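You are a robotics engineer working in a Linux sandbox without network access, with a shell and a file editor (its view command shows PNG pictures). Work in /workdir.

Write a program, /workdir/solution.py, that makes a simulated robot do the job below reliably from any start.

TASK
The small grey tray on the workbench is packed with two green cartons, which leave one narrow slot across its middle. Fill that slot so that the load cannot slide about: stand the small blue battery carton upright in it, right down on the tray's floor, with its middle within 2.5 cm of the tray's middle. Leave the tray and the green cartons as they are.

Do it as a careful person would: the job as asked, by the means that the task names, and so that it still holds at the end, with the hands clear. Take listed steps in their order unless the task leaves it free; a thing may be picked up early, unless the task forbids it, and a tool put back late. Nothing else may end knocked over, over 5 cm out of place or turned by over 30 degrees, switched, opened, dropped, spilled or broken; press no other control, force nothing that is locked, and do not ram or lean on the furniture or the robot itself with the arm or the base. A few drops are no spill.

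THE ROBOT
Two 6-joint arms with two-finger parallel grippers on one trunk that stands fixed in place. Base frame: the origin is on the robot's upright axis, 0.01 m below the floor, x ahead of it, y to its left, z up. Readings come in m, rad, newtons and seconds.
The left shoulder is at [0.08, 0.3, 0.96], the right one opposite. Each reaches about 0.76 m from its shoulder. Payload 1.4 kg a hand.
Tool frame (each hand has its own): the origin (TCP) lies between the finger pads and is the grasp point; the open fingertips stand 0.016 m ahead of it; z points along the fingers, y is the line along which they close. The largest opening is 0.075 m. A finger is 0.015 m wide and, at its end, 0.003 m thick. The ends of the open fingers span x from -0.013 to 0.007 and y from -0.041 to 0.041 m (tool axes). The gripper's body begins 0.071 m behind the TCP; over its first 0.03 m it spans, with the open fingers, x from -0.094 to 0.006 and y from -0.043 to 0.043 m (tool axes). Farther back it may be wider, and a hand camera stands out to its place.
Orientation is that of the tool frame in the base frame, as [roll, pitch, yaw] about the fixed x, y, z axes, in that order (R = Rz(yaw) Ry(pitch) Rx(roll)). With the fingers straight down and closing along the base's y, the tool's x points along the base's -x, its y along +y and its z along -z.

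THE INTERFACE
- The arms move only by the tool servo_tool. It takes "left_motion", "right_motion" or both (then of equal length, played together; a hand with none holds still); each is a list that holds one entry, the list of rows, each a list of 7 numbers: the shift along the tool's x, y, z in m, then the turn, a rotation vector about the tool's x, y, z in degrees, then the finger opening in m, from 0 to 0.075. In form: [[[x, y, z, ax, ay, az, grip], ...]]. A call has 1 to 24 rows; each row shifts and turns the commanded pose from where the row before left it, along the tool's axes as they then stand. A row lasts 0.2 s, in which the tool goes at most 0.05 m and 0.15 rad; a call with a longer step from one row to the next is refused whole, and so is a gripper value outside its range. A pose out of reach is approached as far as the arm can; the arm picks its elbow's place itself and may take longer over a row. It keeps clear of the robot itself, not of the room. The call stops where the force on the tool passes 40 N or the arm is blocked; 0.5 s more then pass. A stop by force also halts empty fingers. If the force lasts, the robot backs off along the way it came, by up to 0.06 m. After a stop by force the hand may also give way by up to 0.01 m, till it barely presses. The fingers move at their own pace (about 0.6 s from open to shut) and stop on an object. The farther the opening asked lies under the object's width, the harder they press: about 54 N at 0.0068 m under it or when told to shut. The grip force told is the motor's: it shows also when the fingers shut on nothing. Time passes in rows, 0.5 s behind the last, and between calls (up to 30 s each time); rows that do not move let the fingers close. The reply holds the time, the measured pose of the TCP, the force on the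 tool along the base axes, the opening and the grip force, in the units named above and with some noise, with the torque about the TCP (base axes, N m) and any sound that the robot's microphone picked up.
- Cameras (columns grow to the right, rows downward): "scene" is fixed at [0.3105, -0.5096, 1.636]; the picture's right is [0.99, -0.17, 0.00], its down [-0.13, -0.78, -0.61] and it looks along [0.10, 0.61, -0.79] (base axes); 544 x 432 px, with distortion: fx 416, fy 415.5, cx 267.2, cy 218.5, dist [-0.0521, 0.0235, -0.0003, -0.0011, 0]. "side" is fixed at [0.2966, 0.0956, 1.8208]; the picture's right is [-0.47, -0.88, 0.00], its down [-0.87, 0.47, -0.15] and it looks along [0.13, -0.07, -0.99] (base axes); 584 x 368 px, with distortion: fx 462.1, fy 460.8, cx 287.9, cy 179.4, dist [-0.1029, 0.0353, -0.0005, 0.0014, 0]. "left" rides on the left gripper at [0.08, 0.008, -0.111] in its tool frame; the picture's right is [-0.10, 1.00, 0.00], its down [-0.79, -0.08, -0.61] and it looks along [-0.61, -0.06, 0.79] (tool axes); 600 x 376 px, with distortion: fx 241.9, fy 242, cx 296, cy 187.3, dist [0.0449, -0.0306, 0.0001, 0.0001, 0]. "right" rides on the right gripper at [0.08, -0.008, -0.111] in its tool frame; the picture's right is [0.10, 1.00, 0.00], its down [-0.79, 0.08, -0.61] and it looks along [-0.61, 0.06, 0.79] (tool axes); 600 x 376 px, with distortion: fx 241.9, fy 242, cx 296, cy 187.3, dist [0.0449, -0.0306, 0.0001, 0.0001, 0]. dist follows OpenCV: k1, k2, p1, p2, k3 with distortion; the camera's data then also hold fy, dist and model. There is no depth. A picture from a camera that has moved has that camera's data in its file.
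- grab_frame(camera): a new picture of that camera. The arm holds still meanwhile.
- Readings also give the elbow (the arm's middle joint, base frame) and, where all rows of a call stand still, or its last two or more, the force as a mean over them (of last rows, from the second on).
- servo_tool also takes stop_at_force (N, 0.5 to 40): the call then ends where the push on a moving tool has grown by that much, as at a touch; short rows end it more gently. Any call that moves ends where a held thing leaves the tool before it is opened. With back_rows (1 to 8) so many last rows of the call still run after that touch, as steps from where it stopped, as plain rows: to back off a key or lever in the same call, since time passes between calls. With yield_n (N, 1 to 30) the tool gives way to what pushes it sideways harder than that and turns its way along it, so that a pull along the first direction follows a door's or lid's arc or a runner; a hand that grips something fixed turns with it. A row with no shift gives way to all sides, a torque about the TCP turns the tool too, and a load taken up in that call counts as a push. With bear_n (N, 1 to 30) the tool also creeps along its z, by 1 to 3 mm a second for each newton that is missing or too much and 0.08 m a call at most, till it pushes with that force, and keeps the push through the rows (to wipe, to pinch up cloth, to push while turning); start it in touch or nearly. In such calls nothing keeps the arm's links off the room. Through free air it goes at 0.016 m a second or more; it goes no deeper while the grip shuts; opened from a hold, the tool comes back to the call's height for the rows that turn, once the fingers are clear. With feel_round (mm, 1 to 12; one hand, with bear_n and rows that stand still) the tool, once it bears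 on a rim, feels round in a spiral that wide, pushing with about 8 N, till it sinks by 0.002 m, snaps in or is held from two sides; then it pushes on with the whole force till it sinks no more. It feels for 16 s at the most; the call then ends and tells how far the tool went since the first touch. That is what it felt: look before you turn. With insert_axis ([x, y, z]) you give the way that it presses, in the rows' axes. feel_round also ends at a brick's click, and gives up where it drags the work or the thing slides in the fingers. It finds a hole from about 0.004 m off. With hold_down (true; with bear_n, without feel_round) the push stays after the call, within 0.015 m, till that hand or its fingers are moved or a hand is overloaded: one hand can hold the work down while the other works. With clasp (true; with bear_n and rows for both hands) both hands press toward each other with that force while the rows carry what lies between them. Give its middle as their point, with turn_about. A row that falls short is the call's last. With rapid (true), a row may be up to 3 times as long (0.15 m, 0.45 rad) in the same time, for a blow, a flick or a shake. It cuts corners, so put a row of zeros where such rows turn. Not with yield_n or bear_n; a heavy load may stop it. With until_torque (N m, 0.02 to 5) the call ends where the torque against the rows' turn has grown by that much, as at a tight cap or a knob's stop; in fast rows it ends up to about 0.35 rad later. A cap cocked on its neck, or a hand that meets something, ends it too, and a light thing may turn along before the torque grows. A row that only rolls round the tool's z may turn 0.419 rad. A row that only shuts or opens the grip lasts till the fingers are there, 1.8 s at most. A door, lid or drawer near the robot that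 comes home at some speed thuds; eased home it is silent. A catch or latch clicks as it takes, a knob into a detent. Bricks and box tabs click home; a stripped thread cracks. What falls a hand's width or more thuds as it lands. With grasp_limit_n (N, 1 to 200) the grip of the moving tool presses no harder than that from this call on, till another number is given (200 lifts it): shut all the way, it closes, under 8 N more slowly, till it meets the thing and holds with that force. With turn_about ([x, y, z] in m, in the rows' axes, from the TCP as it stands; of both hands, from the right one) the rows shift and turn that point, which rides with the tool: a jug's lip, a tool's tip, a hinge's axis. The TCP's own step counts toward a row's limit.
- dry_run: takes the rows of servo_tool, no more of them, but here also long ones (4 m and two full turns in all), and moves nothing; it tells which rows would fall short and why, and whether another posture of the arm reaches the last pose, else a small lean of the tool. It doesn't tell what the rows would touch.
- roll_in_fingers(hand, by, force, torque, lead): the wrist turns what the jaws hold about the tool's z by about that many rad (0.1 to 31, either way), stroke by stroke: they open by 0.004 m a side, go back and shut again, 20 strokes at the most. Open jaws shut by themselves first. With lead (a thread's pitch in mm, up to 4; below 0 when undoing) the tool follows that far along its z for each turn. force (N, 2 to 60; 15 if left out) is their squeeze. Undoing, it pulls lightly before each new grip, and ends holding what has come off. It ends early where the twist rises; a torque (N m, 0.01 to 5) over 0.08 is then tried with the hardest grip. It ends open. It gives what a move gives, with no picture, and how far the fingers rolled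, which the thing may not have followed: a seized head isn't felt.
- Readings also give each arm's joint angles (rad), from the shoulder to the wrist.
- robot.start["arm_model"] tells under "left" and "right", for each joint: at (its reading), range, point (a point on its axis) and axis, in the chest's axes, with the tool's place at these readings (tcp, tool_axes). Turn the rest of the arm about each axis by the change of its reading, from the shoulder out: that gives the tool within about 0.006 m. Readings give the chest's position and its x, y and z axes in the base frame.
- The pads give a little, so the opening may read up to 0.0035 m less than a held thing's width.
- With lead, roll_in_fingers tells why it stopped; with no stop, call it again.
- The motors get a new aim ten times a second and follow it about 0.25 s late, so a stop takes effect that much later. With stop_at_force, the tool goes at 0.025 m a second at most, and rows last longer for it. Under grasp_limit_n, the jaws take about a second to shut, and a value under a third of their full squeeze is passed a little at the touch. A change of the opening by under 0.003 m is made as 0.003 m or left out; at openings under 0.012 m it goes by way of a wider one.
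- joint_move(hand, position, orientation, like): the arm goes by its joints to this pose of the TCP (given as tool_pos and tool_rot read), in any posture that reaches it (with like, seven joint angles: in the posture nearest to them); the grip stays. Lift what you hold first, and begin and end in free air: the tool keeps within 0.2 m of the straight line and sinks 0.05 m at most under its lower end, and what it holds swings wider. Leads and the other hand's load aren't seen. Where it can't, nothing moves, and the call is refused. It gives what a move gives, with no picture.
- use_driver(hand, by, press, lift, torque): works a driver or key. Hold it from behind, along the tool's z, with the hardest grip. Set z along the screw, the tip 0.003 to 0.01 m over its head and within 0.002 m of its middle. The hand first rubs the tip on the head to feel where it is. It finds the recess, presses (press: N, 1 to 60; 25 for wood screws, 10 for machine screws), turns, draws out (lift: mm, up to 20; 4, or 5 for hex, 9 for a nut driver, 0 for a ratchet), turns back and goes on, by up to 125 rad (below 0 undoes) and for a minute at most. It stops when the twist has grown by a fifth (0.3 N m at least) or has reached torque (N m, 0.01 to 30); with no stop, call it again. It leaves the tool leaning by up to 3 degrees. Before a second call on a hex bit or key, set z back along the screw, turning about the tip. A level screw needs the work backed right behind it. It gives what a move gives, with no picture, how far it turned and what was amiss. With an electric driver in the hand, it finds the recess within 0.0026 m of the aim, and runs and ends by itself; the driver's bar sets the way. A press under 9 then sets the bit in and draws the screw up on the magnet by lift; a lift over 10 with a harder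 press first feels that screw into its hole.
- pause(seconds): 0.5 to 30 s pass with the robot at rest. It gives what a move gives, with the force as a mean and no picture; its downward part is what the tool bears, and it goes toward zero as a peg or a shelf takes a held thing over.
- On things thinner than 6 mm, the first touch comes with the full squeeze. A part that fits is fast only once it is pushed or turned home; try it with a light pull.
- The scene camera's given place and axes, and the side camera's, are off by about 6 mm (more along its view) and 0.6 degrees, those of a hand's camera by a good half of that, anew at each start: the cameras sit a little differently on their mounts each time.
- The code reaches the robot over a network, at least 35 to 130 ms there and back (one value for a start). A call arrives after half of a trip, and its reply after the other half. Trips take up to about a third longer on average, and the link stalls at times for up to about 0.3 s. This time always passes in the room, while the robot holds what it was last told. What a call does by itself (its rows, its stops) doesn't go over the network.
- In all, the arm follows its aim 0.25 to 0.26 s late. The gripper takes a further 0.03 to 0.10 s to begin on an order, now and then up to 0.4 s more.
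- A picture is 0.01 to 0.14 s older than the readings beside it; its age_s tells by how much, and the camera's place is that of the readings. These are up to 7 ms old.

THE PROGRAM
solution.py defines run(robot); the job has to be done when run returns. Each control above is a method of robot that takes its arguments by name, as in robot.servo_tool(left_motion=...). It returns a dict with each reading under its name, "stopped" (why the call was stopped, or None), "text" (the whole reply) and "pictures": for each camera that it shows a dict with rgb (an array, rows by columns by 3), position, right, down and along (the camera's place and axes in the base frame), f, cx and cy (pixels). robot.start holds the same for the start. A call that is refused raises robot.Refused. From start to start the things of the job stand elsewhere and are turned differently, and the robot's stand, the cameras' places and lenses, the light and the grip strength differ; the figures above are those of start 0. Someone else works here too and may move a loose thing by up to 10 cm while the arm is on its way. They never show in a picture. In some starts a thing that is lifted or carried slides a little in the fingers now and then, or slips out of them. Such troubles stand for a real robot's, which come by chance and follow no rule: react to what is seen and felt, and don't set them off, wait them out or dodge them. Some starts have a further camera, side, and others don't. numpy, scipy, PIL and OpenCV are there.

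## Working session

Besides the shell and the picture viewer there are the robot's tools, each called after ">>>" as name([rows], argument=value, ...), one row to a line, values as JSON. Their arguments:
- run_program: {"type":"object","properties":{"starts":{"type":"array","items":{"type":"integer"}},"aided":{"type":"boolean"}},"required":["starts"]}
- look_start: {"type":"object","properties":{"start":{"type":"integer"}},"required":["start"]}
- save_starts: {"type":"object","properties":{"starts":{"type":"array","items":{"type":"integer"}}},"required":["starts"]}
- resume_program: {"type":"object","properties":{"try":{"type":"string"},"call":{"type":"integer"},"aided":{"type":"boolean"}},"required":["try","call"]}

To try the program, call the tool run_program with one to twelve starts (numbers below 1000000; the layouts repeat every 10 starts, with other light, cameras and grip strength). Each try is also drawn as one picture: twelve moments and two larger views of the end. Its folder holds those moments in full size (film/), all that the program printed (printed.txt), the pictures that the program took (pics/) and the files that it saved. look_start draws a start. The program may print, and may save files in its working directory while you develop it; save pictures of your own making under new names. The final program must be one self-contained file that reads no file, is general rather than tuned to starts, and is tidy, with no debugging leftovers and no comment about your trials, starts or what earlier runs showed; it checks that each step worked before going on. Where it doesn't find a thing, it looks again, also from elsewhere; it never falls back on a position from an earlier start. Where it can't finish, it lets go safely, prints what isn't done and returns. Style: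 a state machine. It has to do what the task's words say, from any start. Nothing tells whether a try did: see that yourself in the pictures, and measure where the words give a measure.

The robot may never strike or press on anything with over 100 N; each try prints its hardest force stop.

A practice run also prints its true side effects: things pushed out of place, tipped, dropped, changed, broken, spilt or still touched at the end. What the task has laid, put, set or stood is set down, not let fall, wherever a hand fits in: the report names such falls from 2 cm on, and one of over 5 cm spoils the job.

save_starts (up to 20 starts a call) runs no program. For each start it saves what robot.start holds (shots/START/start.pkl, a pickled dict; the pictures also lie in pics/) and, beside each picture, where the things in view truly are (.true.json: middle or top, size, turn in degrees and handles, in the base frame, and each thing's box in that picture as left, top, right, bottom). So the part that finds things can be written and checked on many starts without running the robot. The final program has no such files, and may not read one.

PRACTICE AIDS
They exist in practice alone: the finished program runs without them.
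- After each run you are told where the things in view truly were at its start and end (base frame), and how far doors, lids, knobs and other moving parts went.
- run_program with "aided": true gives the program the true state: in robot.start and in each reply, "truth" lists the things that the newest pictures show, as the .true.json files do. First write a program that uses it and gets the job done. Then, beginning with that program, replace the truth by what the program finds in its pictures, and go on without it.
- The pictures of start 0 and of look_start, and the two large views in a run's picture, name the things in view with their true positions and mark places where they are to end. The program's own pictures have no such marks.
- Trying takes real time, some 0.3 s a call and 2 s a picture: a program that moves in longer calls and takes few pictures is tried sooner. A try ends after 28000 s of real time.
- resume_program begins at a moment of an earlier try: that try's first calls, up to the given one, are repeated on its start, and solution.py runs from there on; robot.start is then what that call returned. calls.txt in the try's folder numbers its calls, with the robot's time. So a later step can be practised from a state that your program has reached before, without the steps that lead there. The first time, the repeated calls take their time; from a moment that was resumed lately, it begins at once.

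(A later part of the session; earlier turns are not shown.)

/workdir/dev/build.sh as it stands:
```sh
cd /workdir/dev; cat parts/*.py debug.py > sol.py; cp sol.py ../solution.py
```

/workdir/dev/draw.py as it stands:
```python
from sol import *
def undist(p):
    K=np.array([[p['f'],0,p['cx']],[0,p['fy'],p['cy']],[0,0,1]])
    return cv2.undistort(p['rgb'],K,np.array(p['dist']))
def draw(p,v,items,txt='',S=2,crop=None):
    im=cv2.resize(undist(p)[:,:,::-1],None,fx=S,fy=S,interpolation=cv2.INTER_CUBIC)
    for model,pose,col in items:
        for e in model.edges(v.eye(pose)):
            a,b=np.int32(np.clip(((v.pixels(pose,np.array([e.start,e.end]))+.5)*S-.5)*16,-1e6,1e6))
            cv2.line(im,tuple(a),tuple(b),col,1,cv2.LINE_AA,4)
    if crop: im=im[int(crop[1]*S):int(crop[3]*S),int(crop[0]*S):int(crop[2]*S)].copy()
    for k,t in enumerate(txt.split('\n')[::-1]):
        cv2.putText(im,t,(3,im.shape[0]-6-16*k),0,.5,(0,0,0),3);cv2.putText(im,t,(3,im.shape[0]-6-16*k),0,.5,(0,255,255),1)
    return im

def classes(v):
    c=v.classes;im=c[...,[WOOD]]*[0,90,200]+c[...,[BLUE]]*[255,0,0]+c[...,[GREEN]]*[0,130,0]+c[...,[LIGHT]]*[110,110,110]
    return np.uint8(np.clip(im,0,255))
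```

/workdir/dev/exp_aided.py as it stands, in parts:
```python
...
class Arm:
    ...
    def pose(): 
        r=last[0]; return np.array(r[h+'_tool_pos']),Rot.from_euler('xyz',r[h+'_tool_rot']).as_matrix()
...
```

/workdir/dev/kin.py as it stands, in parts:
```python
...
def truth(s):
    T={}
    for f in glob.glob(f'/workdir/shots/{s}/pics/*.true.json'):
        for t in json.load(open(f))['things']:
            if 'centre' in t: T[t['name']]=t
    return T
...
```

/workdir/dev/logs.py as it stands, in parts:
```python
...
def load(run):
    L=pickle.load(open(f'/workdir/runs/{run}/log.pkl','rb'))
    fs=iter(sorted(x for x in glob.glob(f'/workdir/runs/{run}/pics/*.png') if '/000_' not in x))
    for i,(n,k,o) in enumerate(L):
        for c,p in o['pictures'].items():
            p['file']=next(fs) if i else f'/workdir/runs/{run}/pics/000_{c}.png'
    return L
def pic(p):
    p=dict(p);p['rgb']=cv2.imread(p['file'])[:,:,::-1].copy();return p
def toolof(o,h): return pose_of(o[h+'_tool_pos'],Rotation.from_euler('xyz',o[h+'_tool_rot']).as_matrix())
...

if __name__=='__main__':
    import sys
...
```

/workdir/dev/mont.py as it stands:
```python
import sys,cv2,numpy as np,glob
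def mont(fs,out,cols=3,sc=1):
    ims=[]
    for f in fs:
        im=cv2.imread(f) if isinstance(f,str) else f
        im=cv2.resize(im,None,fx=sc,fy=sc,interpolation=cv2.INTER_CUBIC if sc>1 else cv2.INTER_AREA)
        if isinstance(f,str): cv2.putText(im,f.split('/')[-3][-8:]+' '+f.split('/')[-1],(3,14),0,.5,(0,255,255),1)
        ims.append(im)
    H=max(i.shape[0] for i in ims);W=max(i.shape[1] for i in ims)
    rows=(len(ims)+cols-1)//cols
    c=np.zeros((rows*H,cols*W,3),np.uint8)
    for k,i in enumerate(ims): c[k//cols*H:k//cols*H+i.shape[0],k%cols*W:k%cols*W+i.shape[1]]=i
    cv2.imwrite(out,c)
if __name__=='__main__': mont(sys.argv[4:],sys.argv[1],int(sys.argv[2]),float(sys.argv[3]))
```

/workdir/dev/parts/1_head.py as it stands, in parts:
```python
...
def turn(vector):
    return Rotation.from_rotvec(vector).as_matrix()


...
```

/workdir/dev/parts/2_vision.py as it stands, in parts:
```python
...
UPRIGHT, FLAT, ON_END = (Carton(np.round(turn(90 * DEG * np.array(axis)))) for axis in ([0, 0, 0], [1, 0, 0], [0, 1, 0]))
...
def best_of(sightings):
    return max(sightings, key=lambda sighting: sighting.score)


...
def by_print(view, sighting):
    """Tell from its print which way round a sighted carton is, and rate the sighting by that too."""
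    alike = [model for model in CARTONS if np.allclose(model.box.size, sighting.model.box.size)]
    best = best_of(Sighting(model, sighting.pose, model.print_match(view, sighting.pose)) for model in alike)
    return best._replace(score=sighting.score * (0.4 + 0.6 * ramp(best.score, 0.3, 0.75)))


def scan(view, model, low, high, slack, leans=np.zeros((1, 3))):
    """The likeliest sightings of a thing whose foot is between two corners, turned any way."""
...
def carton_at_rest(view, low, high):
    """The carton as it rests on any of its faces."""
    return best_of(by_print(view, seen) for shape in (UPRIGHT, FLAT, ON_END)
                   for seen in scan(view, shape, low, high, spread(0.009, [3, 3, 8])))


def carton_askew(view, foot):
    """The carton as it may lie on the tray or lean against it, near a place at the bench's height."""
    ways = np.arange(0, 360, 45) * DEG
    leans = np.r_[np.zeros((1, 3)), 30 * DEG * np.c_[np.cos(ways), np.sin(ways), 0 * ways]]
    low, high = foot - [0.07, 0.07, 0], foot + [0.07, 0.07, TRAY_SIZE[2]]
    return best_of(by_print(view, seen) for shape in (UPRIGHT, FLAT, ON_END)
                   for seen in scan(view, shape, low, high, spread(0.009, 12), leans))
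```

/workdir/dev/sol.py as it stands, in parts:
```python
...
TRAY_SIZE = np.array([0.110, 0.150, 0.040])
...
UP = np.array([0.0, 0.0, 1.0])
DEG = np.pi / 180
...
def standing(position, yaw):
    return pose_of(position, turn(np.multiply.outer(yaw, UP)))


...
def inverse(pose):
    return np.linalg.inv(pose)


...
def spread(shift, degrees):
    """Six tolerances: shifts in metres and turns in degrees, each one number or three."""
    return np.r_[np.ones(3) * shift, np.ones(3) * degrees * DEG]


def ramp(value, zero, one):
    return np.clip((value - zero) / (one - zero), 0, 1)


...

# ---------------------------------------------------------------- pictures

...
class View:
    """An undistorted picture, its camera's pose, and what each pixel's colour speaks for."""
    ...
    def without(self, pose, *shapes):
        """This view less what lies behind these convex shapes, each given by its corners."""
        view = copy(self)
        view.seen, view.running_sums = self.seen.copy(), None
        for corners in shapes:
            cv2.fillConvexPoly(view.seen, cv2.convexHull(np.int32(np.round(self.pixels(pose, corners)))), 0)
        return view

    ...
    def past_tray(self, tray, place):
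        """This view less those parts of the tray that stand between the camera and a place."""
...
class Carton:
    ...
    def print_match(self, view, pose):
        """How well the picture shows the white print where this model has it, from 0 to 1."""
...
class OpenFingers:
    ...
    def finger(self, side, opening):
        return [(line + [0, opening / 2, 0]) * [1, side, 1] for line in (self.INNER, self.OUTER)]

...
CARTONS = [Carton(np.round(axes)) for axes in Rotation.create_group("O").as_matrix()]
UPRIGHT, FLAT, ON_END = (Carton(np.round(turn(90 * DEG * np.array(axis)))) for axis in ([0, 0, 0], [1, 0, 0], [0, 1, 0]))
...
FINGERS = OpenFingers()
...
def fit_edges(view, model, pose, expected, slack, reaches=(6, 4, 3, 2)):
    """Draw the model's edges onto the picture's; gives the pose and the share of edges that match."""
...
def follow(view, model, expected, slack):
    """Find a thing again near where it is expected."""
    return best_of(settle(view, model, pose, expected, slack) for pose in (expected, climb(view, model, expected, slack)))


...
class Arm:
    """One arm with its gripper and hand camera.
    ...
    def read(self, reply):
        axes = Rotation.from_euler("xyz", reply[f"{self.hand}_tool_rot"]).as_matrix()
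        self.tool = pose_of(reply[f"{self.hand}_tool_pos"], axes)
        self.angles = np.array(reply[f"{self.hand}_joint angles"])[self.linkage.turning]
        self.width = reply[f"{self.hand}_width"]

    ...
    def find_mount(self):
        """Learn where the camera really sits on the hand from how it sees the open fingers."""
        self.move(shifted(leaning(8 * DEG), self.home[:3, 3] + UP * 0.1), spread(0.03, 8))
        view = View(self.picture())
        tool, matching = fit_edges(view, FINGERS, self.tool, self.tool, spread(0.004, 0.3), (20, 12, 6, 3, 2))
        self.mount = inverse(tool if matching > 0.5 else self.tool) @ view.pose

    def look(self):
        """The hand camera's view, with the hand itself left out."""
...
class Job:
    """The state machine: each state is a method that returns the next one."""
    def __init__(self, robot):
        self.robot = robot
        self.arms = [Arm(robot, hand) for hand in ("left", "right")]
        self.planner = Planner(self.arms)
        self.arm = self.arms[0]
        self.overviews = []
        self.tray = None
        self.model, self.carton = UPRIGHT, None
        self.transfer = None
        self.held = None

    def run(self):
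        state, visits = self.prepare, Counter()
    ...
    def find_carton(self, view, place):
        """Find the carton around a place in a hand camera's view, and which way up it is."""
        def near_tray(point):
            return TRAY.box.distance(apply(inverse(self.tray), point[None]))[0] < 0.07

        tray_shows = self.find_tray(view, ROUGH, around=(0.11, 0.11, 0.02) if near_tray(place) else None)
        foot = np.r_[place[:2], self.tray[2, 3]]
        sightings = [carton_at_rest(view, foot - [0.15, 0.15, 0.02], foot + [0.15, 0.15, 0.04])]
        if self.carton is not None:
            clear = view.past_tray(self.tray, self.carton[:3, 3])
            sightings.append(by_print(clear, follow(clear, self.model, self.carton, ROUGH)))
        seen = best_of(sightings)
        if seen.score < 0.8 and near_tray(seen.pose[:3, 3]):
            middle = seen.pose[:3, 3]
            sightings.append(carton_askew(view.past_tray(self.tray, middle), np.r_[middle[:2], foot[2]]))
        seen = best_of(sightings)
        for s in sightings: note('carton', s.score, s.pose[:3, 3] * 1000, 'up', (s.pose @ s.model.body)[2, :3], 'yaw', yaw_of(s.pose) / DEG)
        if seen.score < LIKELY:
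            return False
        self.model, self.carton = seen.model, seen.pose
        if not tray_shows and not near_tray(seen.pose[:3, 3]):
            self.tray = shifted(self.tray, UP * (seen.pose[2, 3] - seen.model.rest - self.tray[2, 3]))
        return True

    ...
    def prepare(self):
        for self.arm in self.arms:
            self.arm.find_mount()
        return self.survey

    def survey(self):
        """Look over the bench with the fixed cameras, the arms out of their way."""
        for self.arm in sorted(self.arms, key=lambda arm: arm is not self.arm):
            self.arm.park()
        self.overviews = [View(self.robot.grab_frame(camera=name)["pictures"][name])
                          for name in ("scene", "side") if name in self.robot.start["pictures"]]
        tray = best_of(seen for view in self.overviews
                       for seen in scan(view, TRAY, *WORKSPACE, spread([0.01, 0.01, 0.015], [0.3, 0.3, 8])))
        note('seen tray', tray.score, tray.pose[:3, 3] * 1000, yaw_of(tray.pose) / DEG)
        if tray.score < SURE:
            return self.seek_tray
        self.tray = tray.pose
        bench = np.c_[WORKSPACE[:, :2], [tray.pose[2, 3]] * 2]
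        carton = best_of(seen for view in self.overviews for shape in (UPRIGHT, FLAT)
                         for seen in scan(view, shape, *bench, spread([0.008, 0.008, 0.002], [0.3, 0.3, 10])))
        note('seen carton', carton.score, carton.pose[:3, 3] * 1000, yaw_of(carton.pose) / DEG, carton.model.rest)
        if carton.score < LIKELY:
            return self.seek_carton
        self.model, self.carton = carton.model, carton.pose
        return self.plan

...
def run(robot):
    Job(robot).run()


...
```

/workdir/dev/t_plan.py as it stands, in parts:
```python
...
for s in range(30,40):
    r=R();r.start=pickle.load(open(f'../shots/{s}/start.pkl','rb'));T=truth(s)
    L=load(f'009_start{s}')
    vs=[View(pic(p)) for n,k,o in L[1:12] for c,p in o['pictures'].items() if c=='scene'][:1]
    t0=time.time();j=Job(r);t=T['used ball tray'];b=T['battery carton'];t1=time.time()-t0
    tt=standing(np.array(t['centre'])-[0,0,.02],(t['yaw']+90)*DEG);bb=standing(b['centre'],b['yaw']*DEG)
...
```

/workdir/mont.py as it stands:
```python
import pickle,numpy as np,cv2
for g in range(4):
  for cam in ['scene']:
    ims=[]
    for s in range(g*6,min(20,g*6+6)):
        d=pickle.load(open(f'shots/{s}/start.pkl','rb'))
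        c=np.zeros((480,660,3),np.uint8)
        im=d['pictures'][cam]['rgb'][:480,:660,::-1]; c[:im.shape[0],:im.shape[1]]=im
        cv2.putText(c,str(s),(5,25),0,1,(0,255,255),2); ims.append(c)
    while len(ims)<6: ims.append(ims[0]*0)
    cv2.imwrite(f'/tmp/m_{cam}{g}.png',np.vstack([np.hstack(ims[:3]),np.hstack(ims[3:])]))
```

```bash
cd /workdir/dev && python3 - <<'EOF'
p='parts/1_head.py';s=open(p).read()
s=s.replace('''    return Rotation.from_rotvec(vector).as_matrix()
''','''    return Rotation.from_rotvec(np.reshape(vector, (-1, 3))).as_matrix().reshape(np.shape(vector) + (3,))
''')
open(p,'w').write(s)
EOF
sh build.sh; python3 t_plan.py; ls ../shots/*/pics/000_side.png | wc -l
```

```text
30   0 plan left 34.00 21.00 [60.0 30.0 55.0] value 0.980 end 1 [0.521 0.195 0.881] [0.000 0.000 1.000] 7 0.02 0.56 [0.52 0.   0.88] True
   up [0. 0. 1.] [0.54 0.06]
        0 plan left 50.00 21.00 [60.0 30.0 55.0] value 0.900 end 0 [0.521 0.195 0.881] [0.000 0.000 1.000] 7 tool yaw 32 -> -61
   up [1. 0. 0.] [0.56 0.11]
        0 plan right 54.00 21.00 [55.0 30.0 60.0] value 0.202 end 616 [0.520 0.000 0.878] [0.000 0.000 1.000] 7 tool yaw 30 -> -210
        0 plan left 34.00 21.00 [60.0 30.0 55.0] value 0.980 end 0 [0.521 0.195 0.881] [0.000 0.000 1.000] 7 tool yaw -30 -> -61
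   up [0. 1. 0.] [0.54 0.09]
        0 plan left 38.00 21.00 [60.0 55.0 30.0] value 0.010 end 545 [0.520 0.000 0.866] [0.000 1.000 0.000] 7 tool yaw -86 -> 0
        0 plan right 42.00 21.00 [60.0 55.0 30.0] value 0.063 end 396 [0.540 -0.120 0.881] [1.000 0.000 0.000] 7 tool yaw 0 -> -230
        0 plan right 42.00 21.00 [55.0 30.0 60.0] value 0.255 end 394 [0.540 -0.120 0.878] [0.000 0.000 1.000] 7 tool yaw 40 -> -230
        0 plan left 54.00 21.00 [60.0 30.0 55.0] value 0.880 end 0 [0.521 0.195 0.881] [0.000 0.000 1.000] 7 tool yaw -50 -> -61
   up [0. 0. 1.] [0.55 0.11]
        0 plan left 30.00 21.00 [60.0 30.0 55.0] value 1.000 end 0 [0.521 0.195 0.881] [0.000 0.000 1.000] 7 tool yaw -37 -> -61
   up [-1.  0.  0.] [0.56 0.09]
        0 plan left 34.00 21.00 [55.0 30.0 60.0] value 0.021 end 589 [0.520 0.000 0.881] [-1.000 0.000 0.000] 7 tool yaw -6 -> -40
        0 plan right 38.00 21.00 [30.0 55.0 60.0] value 0.067 end 463 [0.530 -0.060 0.881] [-1.000 0.000 0.000] 7 tool yaw 50 -> -10
        0 plan right 42.00 21.00 [55.0 30.0 60.0] value 0.250 end 340 [0.540 -0.120 0.878] [0.000 0.000 1.000] 7 tool yaw 80 -> -230
        0 plan left 54.00 21.00 [60.0 30.0 55.0] value 0.880 end 1 [0.521 0.195 0.881] [0.000 0.000 1.000] 7 tool yaw -50 -> -61
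   up [1. 0. 0.] [0.54 0.11]
        0 plan right 54.00 11.00 [30.0 55.0 60.0] value 0.021 end 510 [0.530 -0.060 0.881] [1.000 0.000 0.000] 7 tool yaw 62 -> -30
        0 plan right 42.00 21.00 [55.0 30.0 60.0] value 0.250 end 394 [0.540 -0.120 0.878] [0.000 0.000 1.000] 7 tool yaw 60 -> -230
        0 plan left 54.00 21.00 [60.0 30.0 55.0] value 0.880 end 0 [0.521 0.195 0.881] [0.000 0.000 1.000] 7 tool yaw -50 -> -61
31   0 plan right 42.00 21.00 [60.0 30.0 55.0] value 0.940 end 0 [0.498 0.067 0.883] [0.000 0.000 1.000] 7 0.02 0.40 [ 0.62 -0.18  0.88] True
32   0 plan right 46.00 21.00 [60.0 30.0 55.0] value 0.920 end 1 [0.526 0.064 0.900] [0.000 0.000 1.000] 9 0.02 0.64 [ 0.48 -0.24  0.9 ] True
33   0 plan right 54.00 21.00 [60.0 30.0 55.0] value 0.880 end 0 [0.492 0.109 0.881] [0.000 0.000 1.000] 6 0.02 0.44 [ 0.53 -0.06  0.88] True
34   0 plan right 46.00 21.00 [60.0 30.0 55.0] value 0.906 end 1 [0.554 0.061 0.881] [0.000 0.000 1.000] 8 0.02 0.56 [ 0.52 -0.18  0.88] True
35   0 plan left 58.00 21.00 [60.0 30.0 55.0] value 0.720 end 0 [0.565 0.192 0.885] [0.000 0.000 1.000] 6 0.02 0.38 [ 0.51 -0.12  0.88] True
   up [0. 0. 1.] [ 0.59 -0.02]
        0 plan left 50.00 21.00 [60.0 30.0 55.0] value 0.900 end 0 [0.565 0.192 0.885] [0.000 0.000 1.000] 6 tool yaw -26 -> 41
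   up [-1.  0.  0.] [ 0.57 -0.07]
        0 plan right 46.00 21.00 [30.0 55.0 60.0] value 0.068 end 535 [0.510 -0.120 0.885] [-1.000 0.000 0.000] 6 tool yaw -16 -> 50
        0 plan right 42.00 21.00 [55.0 30.0 60.0] value 0.276 end 448 [0.510 -0.120 0.882] [0.000 0.000 1.000] 6 tool yaw -40 -> -230
        0 plan left 50.00 21.00 [60.0 30.0 55.0] value 0.900 end 0 [0.565 0.192 0.885] [0.000 0.000 1.000] 6 tool yaw -50 -> 41
   up [0. 1. 0.] [ 0.61 -0.02]
        0 plan right 46.00 21.00 [60.0 55.0 30.0] value 0.065 end 504 [0.510 -0.120 0.885] [1.000 0.000 0.000] 6 tool yaw 18 -> -230
        0 plan right 42.00 21.00 [55.0 30.0 60.0] value 0.276 end 502 [0.510 -0.120 0.882] [0.000 0.000 1.000] 6 tool yaw 40 -> -230
        0 plan left 50.00 21.00 [60.0 30.0 55.0] value 0.900 end 1 [0.565 0.192 0.885] [0.000 0.000 1.000] 6 tool yaw -50 -> 41
   up [-1.  0.  0.] [ 0.57 -0.01]
        0 plan left 54.00 21.00 [55.0 30.0 60.0] value 0.196 end 592 [0.530 0.360 0.882] [0.000 0.000 1.000] 6 tool yaw -49 -> -110
        0 plan left 42.00 21.00 [60.0 30.0 55.0] value 0.940 end 0 [0.565 0.192 0.885] [0.000 0.000 1.000] 6 tool yaw 70 -> 41
   up [0. 0. 1.] [ 0.56 -0.07]
        0 plan left 54.00 21.00 [60.0 30.0 55.0] value 0.880 end 0 [0.565 0.192 0.885] [0.000 0.000 1.000] 6 tool yaw -62 -> 41
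   up [ 0.  0. -1.] [ 0.6  -0.07]
        0 plan right 50.00 21.00 [60.0 30.0 55.0] value 0.022 end 409 [0.550 -0.180 0.885] [-1.000 0.000 0.000] 6 tool yaw 61 -> -100
        0 plan right 30.00 21.00 [30.0 55.0 60.0] value 0.076 end 427 [0.550 -0.180 0.885] [-1.000 0.000 0.000] 6 tool yaw -10 -> 50
        0 plan right 42.00 21.00 [55.0 30.0 60.0] value 0.270 end 448 [0.510 -0.120 0.882] [0.000 0.000 1.000] 6 tool yaw -40 -> -230
        0 plan left 50.00 21.00 [60.0 30.0 55.0] value 0.900 end 0 [0.565 0.192 0.885] [0.000 0.000 1.000] 6 tool yaw -50 -> 41
36   0 plan left 34.00 21.00 [60.0 30.0 55.0] value 0.980 end 0 [0.513 0.156 0.892] [0.000 0.000 1.000] 10 0.02 0.63 [0.5  0.36 0.89] True
37   0 plan left 34.00 21.00 [60.0 30.0 55.0] value 0.980 end 0 [0.542 0.249 0.894] [0.000 0.000 1.000] 1 0.02 0.04 [0.54 0.08 0.89] True
38   0 plan left 42.00 21.00 [60.0 30.0 55.0] value 0.940 end 0 [0.568 0.204 0.892] [0.000 0.000 1.000] 8 0.02 0.49 [ 0.51 -0.12  0.89] True
39   0 plan right 58.00 21.00 [60.0 30.0 55.0] value 0.593 end 1 [0.555 0.075 0.898] [0.000 0.000 1.000] 7 0.02 0.52 [ 0.52 -0.18  0.9 ] True
   up [ 0.  0. -1.] [ 0.6  -0.12]
        0 plan right 42.00 21.00 [60.0 30.0 55.0] value 0.016 end 354 [0.520 -0.180 0.898] [1.000 0.000 0.000] 7 tool yaw 23 -> -100
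        0 plan right 30.00 21.00 [30.0 55.0 60.0] value 0.055 end 372 [0.520 -0.180 0.898] [1.000 0.000 0.000] 7 tool yaw -10 -> 50
        0 plan right 42.00 21.00 [55.0 30.0 60.0] value 0.195 end 394 [0.520 -0.180 0.895] [0.000 0.000 1.000] 7 tool yaw -40 -> -230
        0 plan right 58.00 21.00 [60.0 30.0 55.0] value 0.593 end 0 [0.555 0.075 0.898] [0.000 0.000 1.000] 7 tool yaw -50 -> 75
   up [0. 1. 0.] [ 0.6  -0.08]
        0 plan right 50.00 21.00 [55.0 60.0 30.0] value 0.059 end 256 [0.520 -0.240 0.895] [0.000 0.000 1.000] 7 tool yaw -30 -> -240
        0 plan right 58.00 21.00 [60.0 30.0 55.0] value 0.593 end 1 [0.555 0.075 0.898] [0.000 0.000 1.000] 7 tool yaw 30 -> 75
   up [-1.  0.  0.] [ 0.62 -0.09]
        0 plan right 50.00 21.00 [30.0 55.0 60.0] value 0.045 end 343 [0.520 -0.180 0.898] [-1.000 0.000 0.000] 7 tool yaw 1 -> -50
        0 plan right 42.00 21.00 [55.0 30.0 60.0] value 0.195 end 340 [0.520 -0.180 0.895] [0.000 0.000 1.000] 7 tool yaw 40 -> -230
        0 plan right 58.00 21.00 [60.0 30.0 55.0] value 0.593 end 1 [0.555 0.075 0.898] [0.000 0.000 1.000] 7 tool yaw -50 -> 75
   up [1. 0. 0.] [ 0.6  -0.12]
        0 plan right 46.00 21.00 [55.0 30.0 60.0] value 0.185 end 394 [0.520 -0.180 0.895] [0.000 0.000 1.000] 7 tool yaw -3 -> -230
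        0 plan right 58.00 21.00 [60.0 30.0 55.0] value 0.593 end 0 [0.555 0.075 0.898] [0.000 0.000 1.000] 7 tool yaw -50 -> 75
   up [-1.  0.  0.] [ 0.59 -0.1 ]
        0 plan right 50.00 21.00 [30.0 55.0 60.0] value 0.046 end 427 [0.520 -0.180 0.898] [-1.000 0.000 0.000] 7 tool yaw -16 -> 50
        0 plan right 42.00 21.00 [55.0 30.0 60.0] value 0.195 end 340 [0.520 -0.180 0.895] [0.000 0.000 1.000] 7 tool yaw -40 -> -230
        0 plan right 58.00 21.00 [60.0 30.0 55.0] value 0.593 end 1 [0.555 0.075 0.898] [0.000 0.000 1.000] 7 tool yaw -50 -> 75
   up [1. 0. 0.] [ 0.61 -0.12]
        0 plan right 46.00 21.00 [55.0 30.0 60.0] value 0.016 end 348 [0.520 -0.180 0.898] [1.000 0.000 0.000] 7 tool yaw 31 -> 60
        0 plan right 30.00 21.00 [30.0 55.0 60.0] value 0.055 end 372 [0.520 -0.180 0.898] [1.000 0.000 0.000] 7 tool yaw -30 -> 50
        0 plan right 42.00 21.00 [55.0 30.0 60.0] value 0.195 end 394 [0.520 -0.180 0.895] [0.000 0.000 1.000] 7 tool yaw -40 -> -230
        0 plan right 58.00 21.00 [60.0 30.0 55.0] value 0.593 end 0 [0.555 0.075 0.898] [0.000 0.000 1.000] 7 tool yaw -50 -> 75
60
```

```bash
cd /workdir/dev && nproc && cat > t_rec.py <<'EOF'
import os;os.environ['OMP_NUM_THREADS']='1';os.environ['OPENBLAS_NUM_THREADS']='1'
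from logs import *
import sol,time,sys,re
from draw import draw
from mont import mont
cv2.setNumThreads(1)
class R: pass
def views(run):
    L=load(run);mount={}
    for i,(n,k,o) in enumerate(L[1:],1):
        for h,p in o['pictures'].items():
            if h not in('left','right'): continue
            last=[x[2] for x in L[:i] if h+'_tool_pos' in x[2]][-1]
            tool=toolof(last,h);w=last[h+'_width']
            if h not in mount:
                v=View(pic(p));t,m=fit_edges(v,FINGERS,tool,tool,spread(0.004,0.3),(20,12,6,3,2));mount[h]=inverse(t)@v.pose;continue
            yield i,h,p,tool,w,(lambda:View(pic(p),tool@mount[h]).without(tool,Arm.PALM.corners,*[np.vstack(FINGERS.finger(s,w)) for s in(-1,1)]))
def one(run):
    s=int(run.split('start')[1]);T=kin.truth(s);t=T['used ball tray'];out=[]
    tt=standing(np.array(t['centre'])-[0,0,.02],(t['yaw']+90)*DEG)
    for i,h,p,tool,w,V in views(run):
        if w<.05 or tool[2,3]<tt[2,3]+.097: continue
        r=R();r.start=pickle.load(open(f'../shots/{s}/start.pkl','rb'));j=Job(r);j.tray=tt
        fw=np.cross(tool[:3,1],UP);v=V()
        place=tool[:3,3]+fw*(.11 if w>.07 else .04);place[2]=tt[2,3]
        sol._NOTES.clear();t0=time.time();ok=j.find_carton(v,place);t0=time.time()-t0
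        txt=f'{run} {i} {t0:.1f}s '+' | '.join(re.sub(r'\[\S+ \S+ \S+\] up','',x[11:],1) for x in sol._NOTES if 'carton' in x)
        if ok:
            vv=v.past_tray(j.tray,j.carton[:3,3]);alt={}
            for sh in(UPRIGHT,ON_END):
                se=follow(vv,sh,j.carton,spread(.003,2))
                for m in CARTONS:
                    if np.allclose(m.box.size,sh.box.size):
                        key='up' if m.upright else 'down' if sh is UPRIGHT else 'end'
                        alt[key]=max(alt.get(key,(0,0)),(round(m.print_match(vv,se.pose),2),round(se.score,2)))
            txt+=' '+' '.join('%s %.2f/%.2f'%(k,*alt[k]) for k in('up','down','end'))
        out.append(txt)
    return out
if __name__=='__main__':
    from multiprocessing import Pool
    runs=sorted(x.split('/')[-1] for a in sys.argv[1:] for x in glob.glob(f'../runs/{a}*'))
    for o in Pool(3).imap(one,runs): print('\n'.join(o))
EOF
time python3 t_rec.py 009 | sed -E 's/(\.[0-9][0-9])[0-9]/\1/g'
```

```text
2
009_start30 10 1.2s 1.03  [-0.05 -0.01 0.99] yaw 8.81 up 0.81/0.98 down 0.32/0.98 end 0.52/0.95
009_start30 22 1.2s 1.00  [0.07 -0.02 0.99] yaw 6.80 up 0.91/1.01 down 0.09/1.01 end 0.45/1.02
009_start30 27 0.9s 1.06  [-0.05 -0.01 0.99] yaw 6.34 up 0.80/1.07 down 0.34/1.07 end 0.55/0.99
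009_start30 32 1.0s 1.05  [-0.05 -0.01 0.99] yaw -172.37 up 0.79/1.07 down 0.28/1.07 end 0.55/0.91
009_start30 66 2.0s 0.76  [-0.02 -0.05 0.99] yaw 122.27 | 0.51  [0.13 -0.26 0.95] yaw 118.98 up 0.77/0.89 down 0.39/0.89 end 0.55/0.92
009_start31 10 0.9s 0.92  [-0.00 0.01 1.00] yaw 1.99 up 0.78/0.92 down 0.33/0.92 end 0.53/0.68
009_start31 39 2.2s 0.68  [-0.04 0.00 0.99] yaw 66.22 | 0.55  [-0.36 -0.16 0.91] yaw 72.54 up 0.74/0.89 down 0.40/0.89 end 0.54/0.83
009_start32 10 0.9s 1.01  [-0.01 -0.00 1.00] yaw 3.05 up 0.74/1.02 down 0.30/1.02 end 0.50/0.92
009_start32 19 1.0s 0.82  [0.05 0.00 0.99] yaw 10.35 up 0.93/0.83 down 0.12/0.83 end 0.49/0.79
009_start32 24 1.0s 1.00  [-0.00 -0.00 1.00] yaw 9.10 up 0.77/1.01 down 0.29/1.01 end 0.52/0.93
009_start32 33 1.1s 0.71  [0.09 -0.99 0.02] yaw 13.22 up 0.39/0.43 down 0.19/0.43 end 0.33/0.35
009_start32 38 0.9s 1.01  [-0.00 -0.01 1.00] yaw 11.91 up 0.79/1.01 down 0.29/1.01 end 0.53/0.93
009_start32 47 1.1s 0.91  [0.00 -0.01 1.00] yaw 10.90 up 0.93/0.92 down 0.11/0.92 end 0.48/0.93
009_start32 52 0.9s 0.98  [0.00 -0.01 1.00] yaw 10.60 up 0.79/0.99 down 0.31/0.99 end 0.56/0.89
009_start32 89 2.4s 0.67  [0.01 -0.02 1.00] yaw 44.97 | 0.60  [0.98 -0.02 0.15] yaw 43.52 up 0.72/0.97 down 0.41/0.97 end 0.53/0.95
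009_start33 10 0.9s 1.01  [0.02 0.04 0.99] yaw -2.01 up 0.79/1.02 down 0.31/1.02 end 0.57/0.90
009_start33 44 1.2s 0.82  [0.01 0.04 0.99] yaw 3.39 up 0.65/0.94 down 0.47/0.94 end 0.55/0.99
009_start34 10 1.0s 1.07  [0.02 0.06 0.99] yaw 171.09 up 0.80/1.08 down 0.29/1.08 end 0.56/0.91
009_start34 47 2.3s 0.55  [0.05 0.01 0.99] yaw 31.52 | 0.52  [0.70 -0.04 0.70] yaw 29.62 up 0.76/0.94 down 0.40/0.94 end 0.53/0.95
009_start35 10 0.9s 1.02  [-0.03 -0.02 0.99] yaw 178.64 up 0.76/1.02 down 0.34/1.02 end 0.55/0.88
009_start35 23 0.8s 0.19  [0.10 -0.98 0.14] yaw 162.76
009_start35 28 1.0s 0.97  [0.99 0.01 0.03] yaw 36.42 up 0.46/0.87 down 0.42/0.87 end 0.95/0.97
009_start35 62 1.1s 0.86  [0.99 0.01 0.03] yaw 44.87 up 0.44/0.88 down 0.43/0.88 end 0.87/0.88
009_start36 10 1.0s 1.02  [0.02 -0.06 0.99] yaw 5.49 up 0.72/1.07 down 0.28/1.07 end 0.54/0.96
009_start36 53 2.2s 0.59  [0.03 0.02 0.99] yaw 45.04 | 0.87  [0.14 0.01 0.98] yaw 42.49 up 0.73/0.82 down 0.23/0.82 end 0.57/0.84
009_start37 10 0.9s 0.97  [0.04 0.00 0.99] yaw 4.74 up 0.76/0.98 down 0.30/0.98 end 0.55/0.85
009_start37 12 1.2s 1.03  [0.04 0.01 0.99] yaw 5.20 up 0.81/1.03 down 0.24/1.03 end 0.53/1.03
009_start38 10 0.9s 0.94  [-0.01 -0.05 0.99] yaw 0.63 up 0.73/0.98 down 0.33/0.98 end 0.52/0.88
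009_start38 44 1.1s 0.83  [0.00 -0.04 0.99] yaw 29.40 up 0.78/0.91 down 0.35/0.91 end 0.53/0.96
009_start39 49 0.7s 0.96  [0.02 -0.05 0.99] yaw 76.97 up 0.83/1.00 down 0.29/1.00 end 0.48/0.98/workdir/dev/t_rec.py:27: DeprecationWarning: 'count' is passed as positional argument
  txt=f'{run} {i} {t0:.1f}s '+' | '.join(re.sub(r'\[\S+ \S+ \S+\] up','',x[11:],1) for x in sol._NOTES if 'carton' in x)
/workdir/dev/t_rec.py:27: DeprecationWarning: 'count' is passed as positional argument
  txt=f'{run} {i} {t0:.1f}s '+' | '.join(re.sub(r'\[\S+ \S+ \S+\] up','',x[11:],1) for x in sol._NOTES if 'carton' in x)
/workdir/dev/t_rec.py:27: DeprecationWarning: 'count' is passed as positional argument
  txt=f'{run} {i} {t0:.1f}s '+' | '.join(re.sub(r'\[\S+ \S+ \S+\] up','',x[11:],1) for x in sol._NOTES if 'carton' in x)

real	0m14.670s
user	0m27.958s
sys	0m0.414s
```

```bash
cd /workdir/dev && python3 logs.py 3 0.8 009_start32:33 009_start35:23 009_start34:47
```

```text
(no output)
```

View /tmp/a.png

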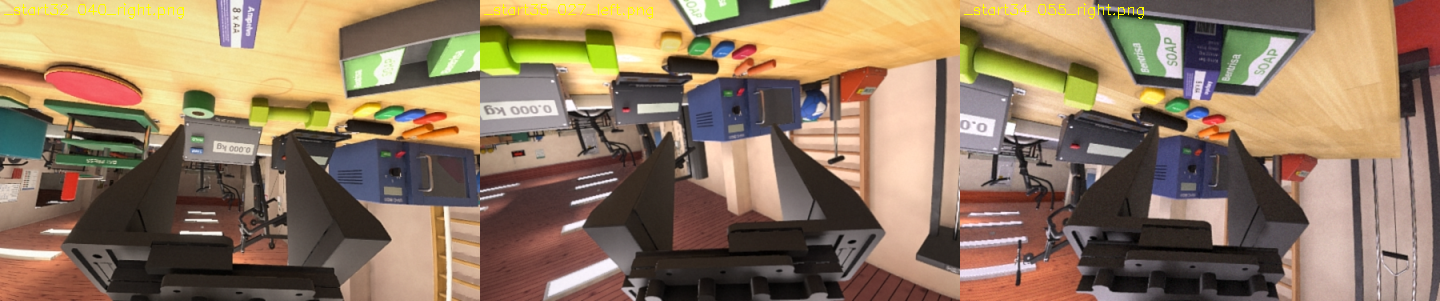

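```bash
cd /workdir/dev && python3 - <<'EOF'
p='parts/2_vision.py';s=open(p).read()
s=s.replace("(0.4 + 0.6 * ramp(best.score, 0.3, 0.75))","(0.35 + 0.65 * ramp(best.score, 0.38, 0.75))")
i=s.index('def carton_askew')
s=s[:i]+'''def carton_askew(view, low, high):
    """The carton as it may lie across the tray's rim or lean against it."""
    ways = np.arange(0, 360, 45) * DEG
    leans = 28 * DEG * np.c_[np.cos(ways), np.sin(ways), 0 * ways]
    best = best_of(by_print(view, seen) for shape in (UPRIGHT, FLAT, ON_END)
                   for seen in scan(view, shape, low, high, spread(0.009, 12), leans))
    return best._replace(score=0.9 * best.score)

'''
open(p,'w').write(s)
p='parts/5_job.py';s=open(p).read()
s=s.replace('''        if seen.score < 0.8 and near_tray(seen.pose[:3, 3]):
            middle = seen.pose[:3, 3]
            sightings.append(carton_askew(view.past_tray(self.tray, middle), np.r_[middle[:2], foot[2]]))
''','''        if seen.score < 0.85 and near_tray(seen.pose[:3, 3]):
            clear = view.past_tray(self.tray, seen.pose[:3, 3])
            corners = np.r_[seen.pose[:2, 3], foot[2]] + [[-0.07, -0.07, 0], [0.07, 0.07, TRAY_SIZE[2]]]
            sightings += [carton_at_rest(clear, *corners), carton_askew(clear, *corners)]
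''')
s=s.replace('''        for self.arm in self.arms:
            self.arm.find_mount()
''','''        for self.arm in self.arms:
            self.overviews.append(self.arm.find_mount())
''')
s=s.replace('''        self.overviews = [View(self.robot.grab_frame(camera=name)["pictures"][name])
                          for name in ("scene", "side") if name in self.robot.start["pictures"]]
        tray = best_of(seen for view in self.overviews
''','''        views = [View(self.robot.grab_frame(camera=name)["pictures"][name])
                 for name in ("scene", "side") if name in self.robot.start["pictures"]]
        self.overviews += views
        tray = best_of(seen for view in views
''')
s=s.replace("best_of(seen for view in self.overviews for shape","best_of(seen for view in views for shape")
s=s.replace("        self.held = None\n","        self.held = None\n        self.passes = 0\n")
open(p,'w').write(s)
p='parts/3_arm.py';s=open(p).read()
s=s.replace('''else self.tool) @ view.pose
''','''else self.tool) @ view.pose
        return view
''')
s=s.replace('''from how it sees the open fingers."""''','''from how it sees the open fingers; gives that view."""''')
open(p,'w').write(s)
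EOF
cat > debug.py <<'EOF'


# ---- development wrapper
import pickle as _pk, traceback as _tb, time as _time
_LOG = []; _NOTES = []
_NOSIDE = False; _FAULT = None
def note(*a):
    def f(x):
        if isinstance(x, np.ndarray): return '[' + ' '.join('%.1f' % v if abs(x).max() > 1.5 or len(x) == 6 else '%.3f' % v for v in x.ravel()) + ']'
        return '%.2f' % x if isinstance(x, (float, np.floating)) else str(x)
    _NOTES.append('%3d ' % len(_LOG) + ' '.join(map(f, a)))
class _Robot:
    def __init__(s, r):
        s.r = r; s.start = dict(r.start); s.Refused = r.Refused
        if _NOSIDE: s.start['pictures'] = {c: p for c, p in r.start['pictures'].items() if c != 'side'}
    def __getattr__(s, n):
        def call(**k):
            o = getattr(s.r, n)(**k); _LOG.append((n, k, o))
            if o.get('stopped'): note('STOPPED', o['stopped'])
            return o
        return call
_run = run
def run(robot):
    if _FAULT: _FAULT(robot)
    try: _run(_Robot(robot))
    except Exception: print(_tb.format_exc()); note(_tb.format_exc())
    note('cpu', _time.process_time())
    open('notes.txt', 'w').write('\n'.join(_NOTES) + '\n')
    def slim(o):
        o = dict(o); o['pictures'] = {c: {k: v for k, v in p.items() if k != 'rgb'} for c, p in o.get('pictures', {}).items()}; return o
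    _pk.dump([('start', {}, slim(robot.start))] + [(n, k, slim(o)) for n, k, o in _LOG], open('log.pkl', 'wb'))
EOF
cat > build.sh <<'EOF'
cd /workdir/dev; cat parts/*.py debug.py > sol.py; cat sol.py "$@" > ../solution.py
EOF
cat > summ.sh <<'EOF'
cd /workdir/runs
for d in $1_start*; do echo "## $d: $(grep '==' $d/notes.txt | awk '{print $3}' | tr '\n' ' ' | sed 's/prepare survey plan inspect plan/…/; s/approach grasp lift/PICK/g; s/carry align insert release inspect finish/END/') aligns $(grep -c ALIGN $d/notes.txt)"; grep -E "SLID|DROP|Error|STUCK" $d/notes.txt | cut -c1-100; done
EOF
sh build.sh
```

```text
(no output)
```

>>> run_program(starts=[30,35,37,39])

```text
start 30: the program ran to its end; ended at 60 s after 44 calls; force stops 0; side effects: none; picture: runs/012_start30/film.png
truly, at the start (base frame, m): battery carton middle [0.543, 0.086, 0.878], turned 5.0 degrees; used ball tray top [0.521, 0.195, 0.854], turned 29.0 degrees; soap carton middle [0.482, 0.173, 0.869], turned 119.0 degrees; used ball tray middle [0.521, 0.195, 0.871], turned 29.0 degrees; soap carton middle [0.56, 0.216, 0.869], turned 119.0 degrees; green pulse sensor middle [0.72, 0.314, 0.858], turned -76.0 degrees; blue pulse sensor middle [0.715, 0.368, 0.858], turned -74.0 degrees; yellow pulse sensor middle [0.725, 0.259, 0.858], turned -73.0 degrees; red pulse sensor middle [0.71, 0.423, 0.858], turned -86.0 degrees; cable stirrup handle middle [0.849, 0.356, 0.866], turned -85.0 degrees; one kilo vinyl dumbbell middle [0.77, 0.097, 0.878], turned -77.0 degrees; orange hand gripper handle middle [0.785, 0.498, 0.862], turned to -0.0 degrees (shut 0.0, open 24.0); red table tennis bat middle [0.841, -0.336, 0.861], turned -5.0 degrees
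truly, at the end (base frame, m): battery carton middle [0.53, 0.198, 0.881], turned -62.0 degrees; used ball tray top [0.532, 0.2, 0.854], turned 28.0 degrees; soap carton middle [0.493, 0.178, 0.869], turned 118.0 degrees; used ball tray middle [0.532, 0.2, 0.871], turned 28.0 degrees; soap carton middle [0.571, 0.221, 0.869], turned 118.0 degrees; red pulse sensor middle [0.71, 0.423, 0.858], turned -86.0 degrees; blue pulse sensor middle [0.715, 0.368, 0.858], turned -74.0 degrees; green pulse sensor middle [0.72, 0.314, 0.858], turned -76.0 degrees
truly, parts that move: orange hand gripper handle turns from 0 (shut) to 24 (open) degrees: -0 at the start, -0 to -0 on the way, -0 at the end; bench scale hold key slides from 0 (shut) to 3 (open) mm: -0 at the start, -0 to -0 on the way, -0 at the end
Done: the battery carton stands in the slot.

start 35: the program ran to its end; ended at 119 s after 111 calls; force stops 0; side effects: none; picture: runs/012_start35/film.png
truly, at the start (base frame, m): battery carton middle [0.592, -0.042, 0.882], turned -2.0 degrees; used ball tray top [0.565, 0.192, 0.858], turned -49.0 degrees; soap carton middle [0.536, 0.225, 0.873], turned 41.0 degrees; used ball tray middle [0.565, 0.192, 0.875], turned -49.0 degrees; soap carton middle [0.594, 0.158, 0.873], turned 41.0 degrees; blue pulse sensor middle [0.762, 0.286, 0.862], turned -82.0 degrees; red pulse sensor middle [0.764, 0.341, 0.862], turned -93.0 degrees; green pulse sensor middle [0.76, 0.231, 0.862], turned -83.0 degrees; yellow pulse sensor middle [0.757, 0.176, 0.862], turned -80.0 degrees; red table tennis bat middle [0.795, -0.428, 0.865], turned -12.0 degrees; green tape roll middle [0.827, -0.182, 0.874], turned -92.0 degrees
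truly, at the end (base frame, m): battery carton middle [0.568, 0.191, 0.885], turned 42.0 degrees; used ball tray top [0.566, 0.192, 0.858], turned -49.0 degrees; soap carton middle [0.537, 0.225, 0.873], turned 41.0 degrees; used ball tray middle [0.566, 0.192, 0.875], turned -49.0 degrees; soap carton middle [0.596, 0.158, 0.873], turned 41.0 degrees
truly, parts that move: bench scale hold key slides from 0 (shut) to 3 (open) mm: -0 at the start, -0 to -0 on the way, -0 at the end; bench scale tare key slides from 0 (shut) to 3 (open) mm: -0 at the start, -0 to -0 on the way, -0 at the end; orange hand gripper handle turns from 0 (shut) to 24 (open) degrees: -0 at the start, -0 to -0 on the way, -0 at the end
Done: the battery carton stands in the slot.

start 37: the program ran to its end; ended at 59 s after 47 calls; force stops 0; side effects: none; picture: runs/012_start37/film.png
truly, at the start (base frame, m): battery carton middle [0.539, 0.076, 0.892], turned 7.0 degrees; used ball tray top [0.542, 0.249, 0.868], turned -152.0 degrees; soap carton middle [0.503, 0.229, 0.882], turned -62.0 degrees; used ball tray middle [0.542, 0.249, 0.884], turned -152.0 degrees; soap carton middle [0.581, 0.27, 0.882], turned -62.0 degrees; green pulse sensor middle [0.719, 0.344, 0.871], turned -74.0 degrees; yellow pulse sensor middle [0.726, 0.289, 0.871], turned -72.0 degrees; blue pulse sensor middle [0.713, 0.398, 0.871], turned -73.0 degrees; red pulse sensor middle [0.707, 0.453, 0.871], turned -84.0 degrees; one kilo vinyl dumbbell middle [0.774, 0.128, 0.891], turned -75.0 degrees; cable stirrup handle middle [0.848, 0.389, 0.879], turned -83.0 degrees; green tape roll middle [0.758, -0.065, 0.883], turned -83.0 degrees; orange hand gripper handle middle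 [0.78, 0.53, 0.875], turned to -0.0 degrees (shut 0.0, open 24.0)
truly, at the end (base frame, m): battery carton middle [0.545, 0.25, 0.895], turned -62.0 degrees; used ball tray top [0.544, 0.25, 0.868], turned -152.0 degrees; soap carton middle [0.504, 0.229, 0.882], turned -62.0 degrees; used ball tray middle [0.544, 0.25, 0.884], turned -152.0 degrees; soap carton middle [0.583, 0.27, 0.882], turned -62.0 degrees; red pulse sensor middle [0.707, 0.453, 0.871], turned -84.0 degrees; blue pulse sensor middle [0.713, 0.398, 0.871], turned -73.0 degrees; green pulse sensor middle [0.719, 0.344, 0.871], turned -74.0 degrees; yellow pulse sensor middle [0.726, 0.289, 0.871], turned -72.0 degrees
truly, parts that move: orange hand gripper handle turns from 0 (shut) to 24 (open) degrees: -0 at the start, -0 to -0 on the way, -0 at the end; bench scale hold key slides from 0 (shut) to 3 (open) mm: -0 at the start, -0 to -0 on the way, -0 at the end
Done: the battery carton stands in the slot.

start 39: the program ran to its end; ended at 97 s after 86 calls; force stops 0; side effects: none; picture: runs/012_start39/film.png
truly, at the start (base frame, m): battery carton middle [0.595, -0.1, 0.896], turned 1.0 degrees; used ball tray top [0.555, 0.075, 0.872], turned 165.0 degrees; soap carton middle [0.512, 0.086, 0.886], turned -105.0 degrees; used ball tray middle [0.555, 0.075, 0.888], turned 165.0 degrees; soap carton middle [0.598, 0.063, 0.886], turned -105.0 degrees; blue pulse sensor middle [0.746, 0.299, 0.875], turned -78.0 degrees; red pulse sensor middle [0.745, 0.354, 0.875], turned -90.0 degrees; green pulse sensor middle [0.747, 0.244, 0.875], turned -80.0 degrees; yellow pulse sensor middle [0.748, 0.189, 0.875], turned -77.0 degrees; red table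 tennis bat middle [0.82, -0.412, 0.879], turned -9.0 degrees; orange hand gripper handle middle [0.825, 0.424, 0.879], turned to -0.0 degrees (shut 0.0, open 24.0); cable stirrup handle middle [0.879, 0.277, 0.883], turned -89.0 degrees
truly, at the end (base frame, m): battery carton middle [0.557, 0.077, 0.899], turned 76.0 degrees; used ball tray top [0.557, 0.075, 0.872], turned 166.0 degrees; soap carton middle [0.513, 0.086, 0.886], turned -104.0 degrees; used ball tray middle [0.557, 0.075, 0.888], turned 166.0 degrees; red pulse sensor middle [0.745, 0.354, 0.875], turned -90.0 degrees
truly, parts that move: orange hand gripper handle turns from 0 (shut) to 24 (open) degrees: -0 at the start, -0 to -0 on the way, -0 at the end; bench scale hold key slides from 0 (shut) to 3 (open) mm: -0 at the start, -0 to -0 on the way, -0 at the end; bench scale tare key slides from 0 (shut) to 3 (open) mm: -0 at the start, -0 to -0 on the way, -0 at the end
Done: the battery carton stands in the slot.
```

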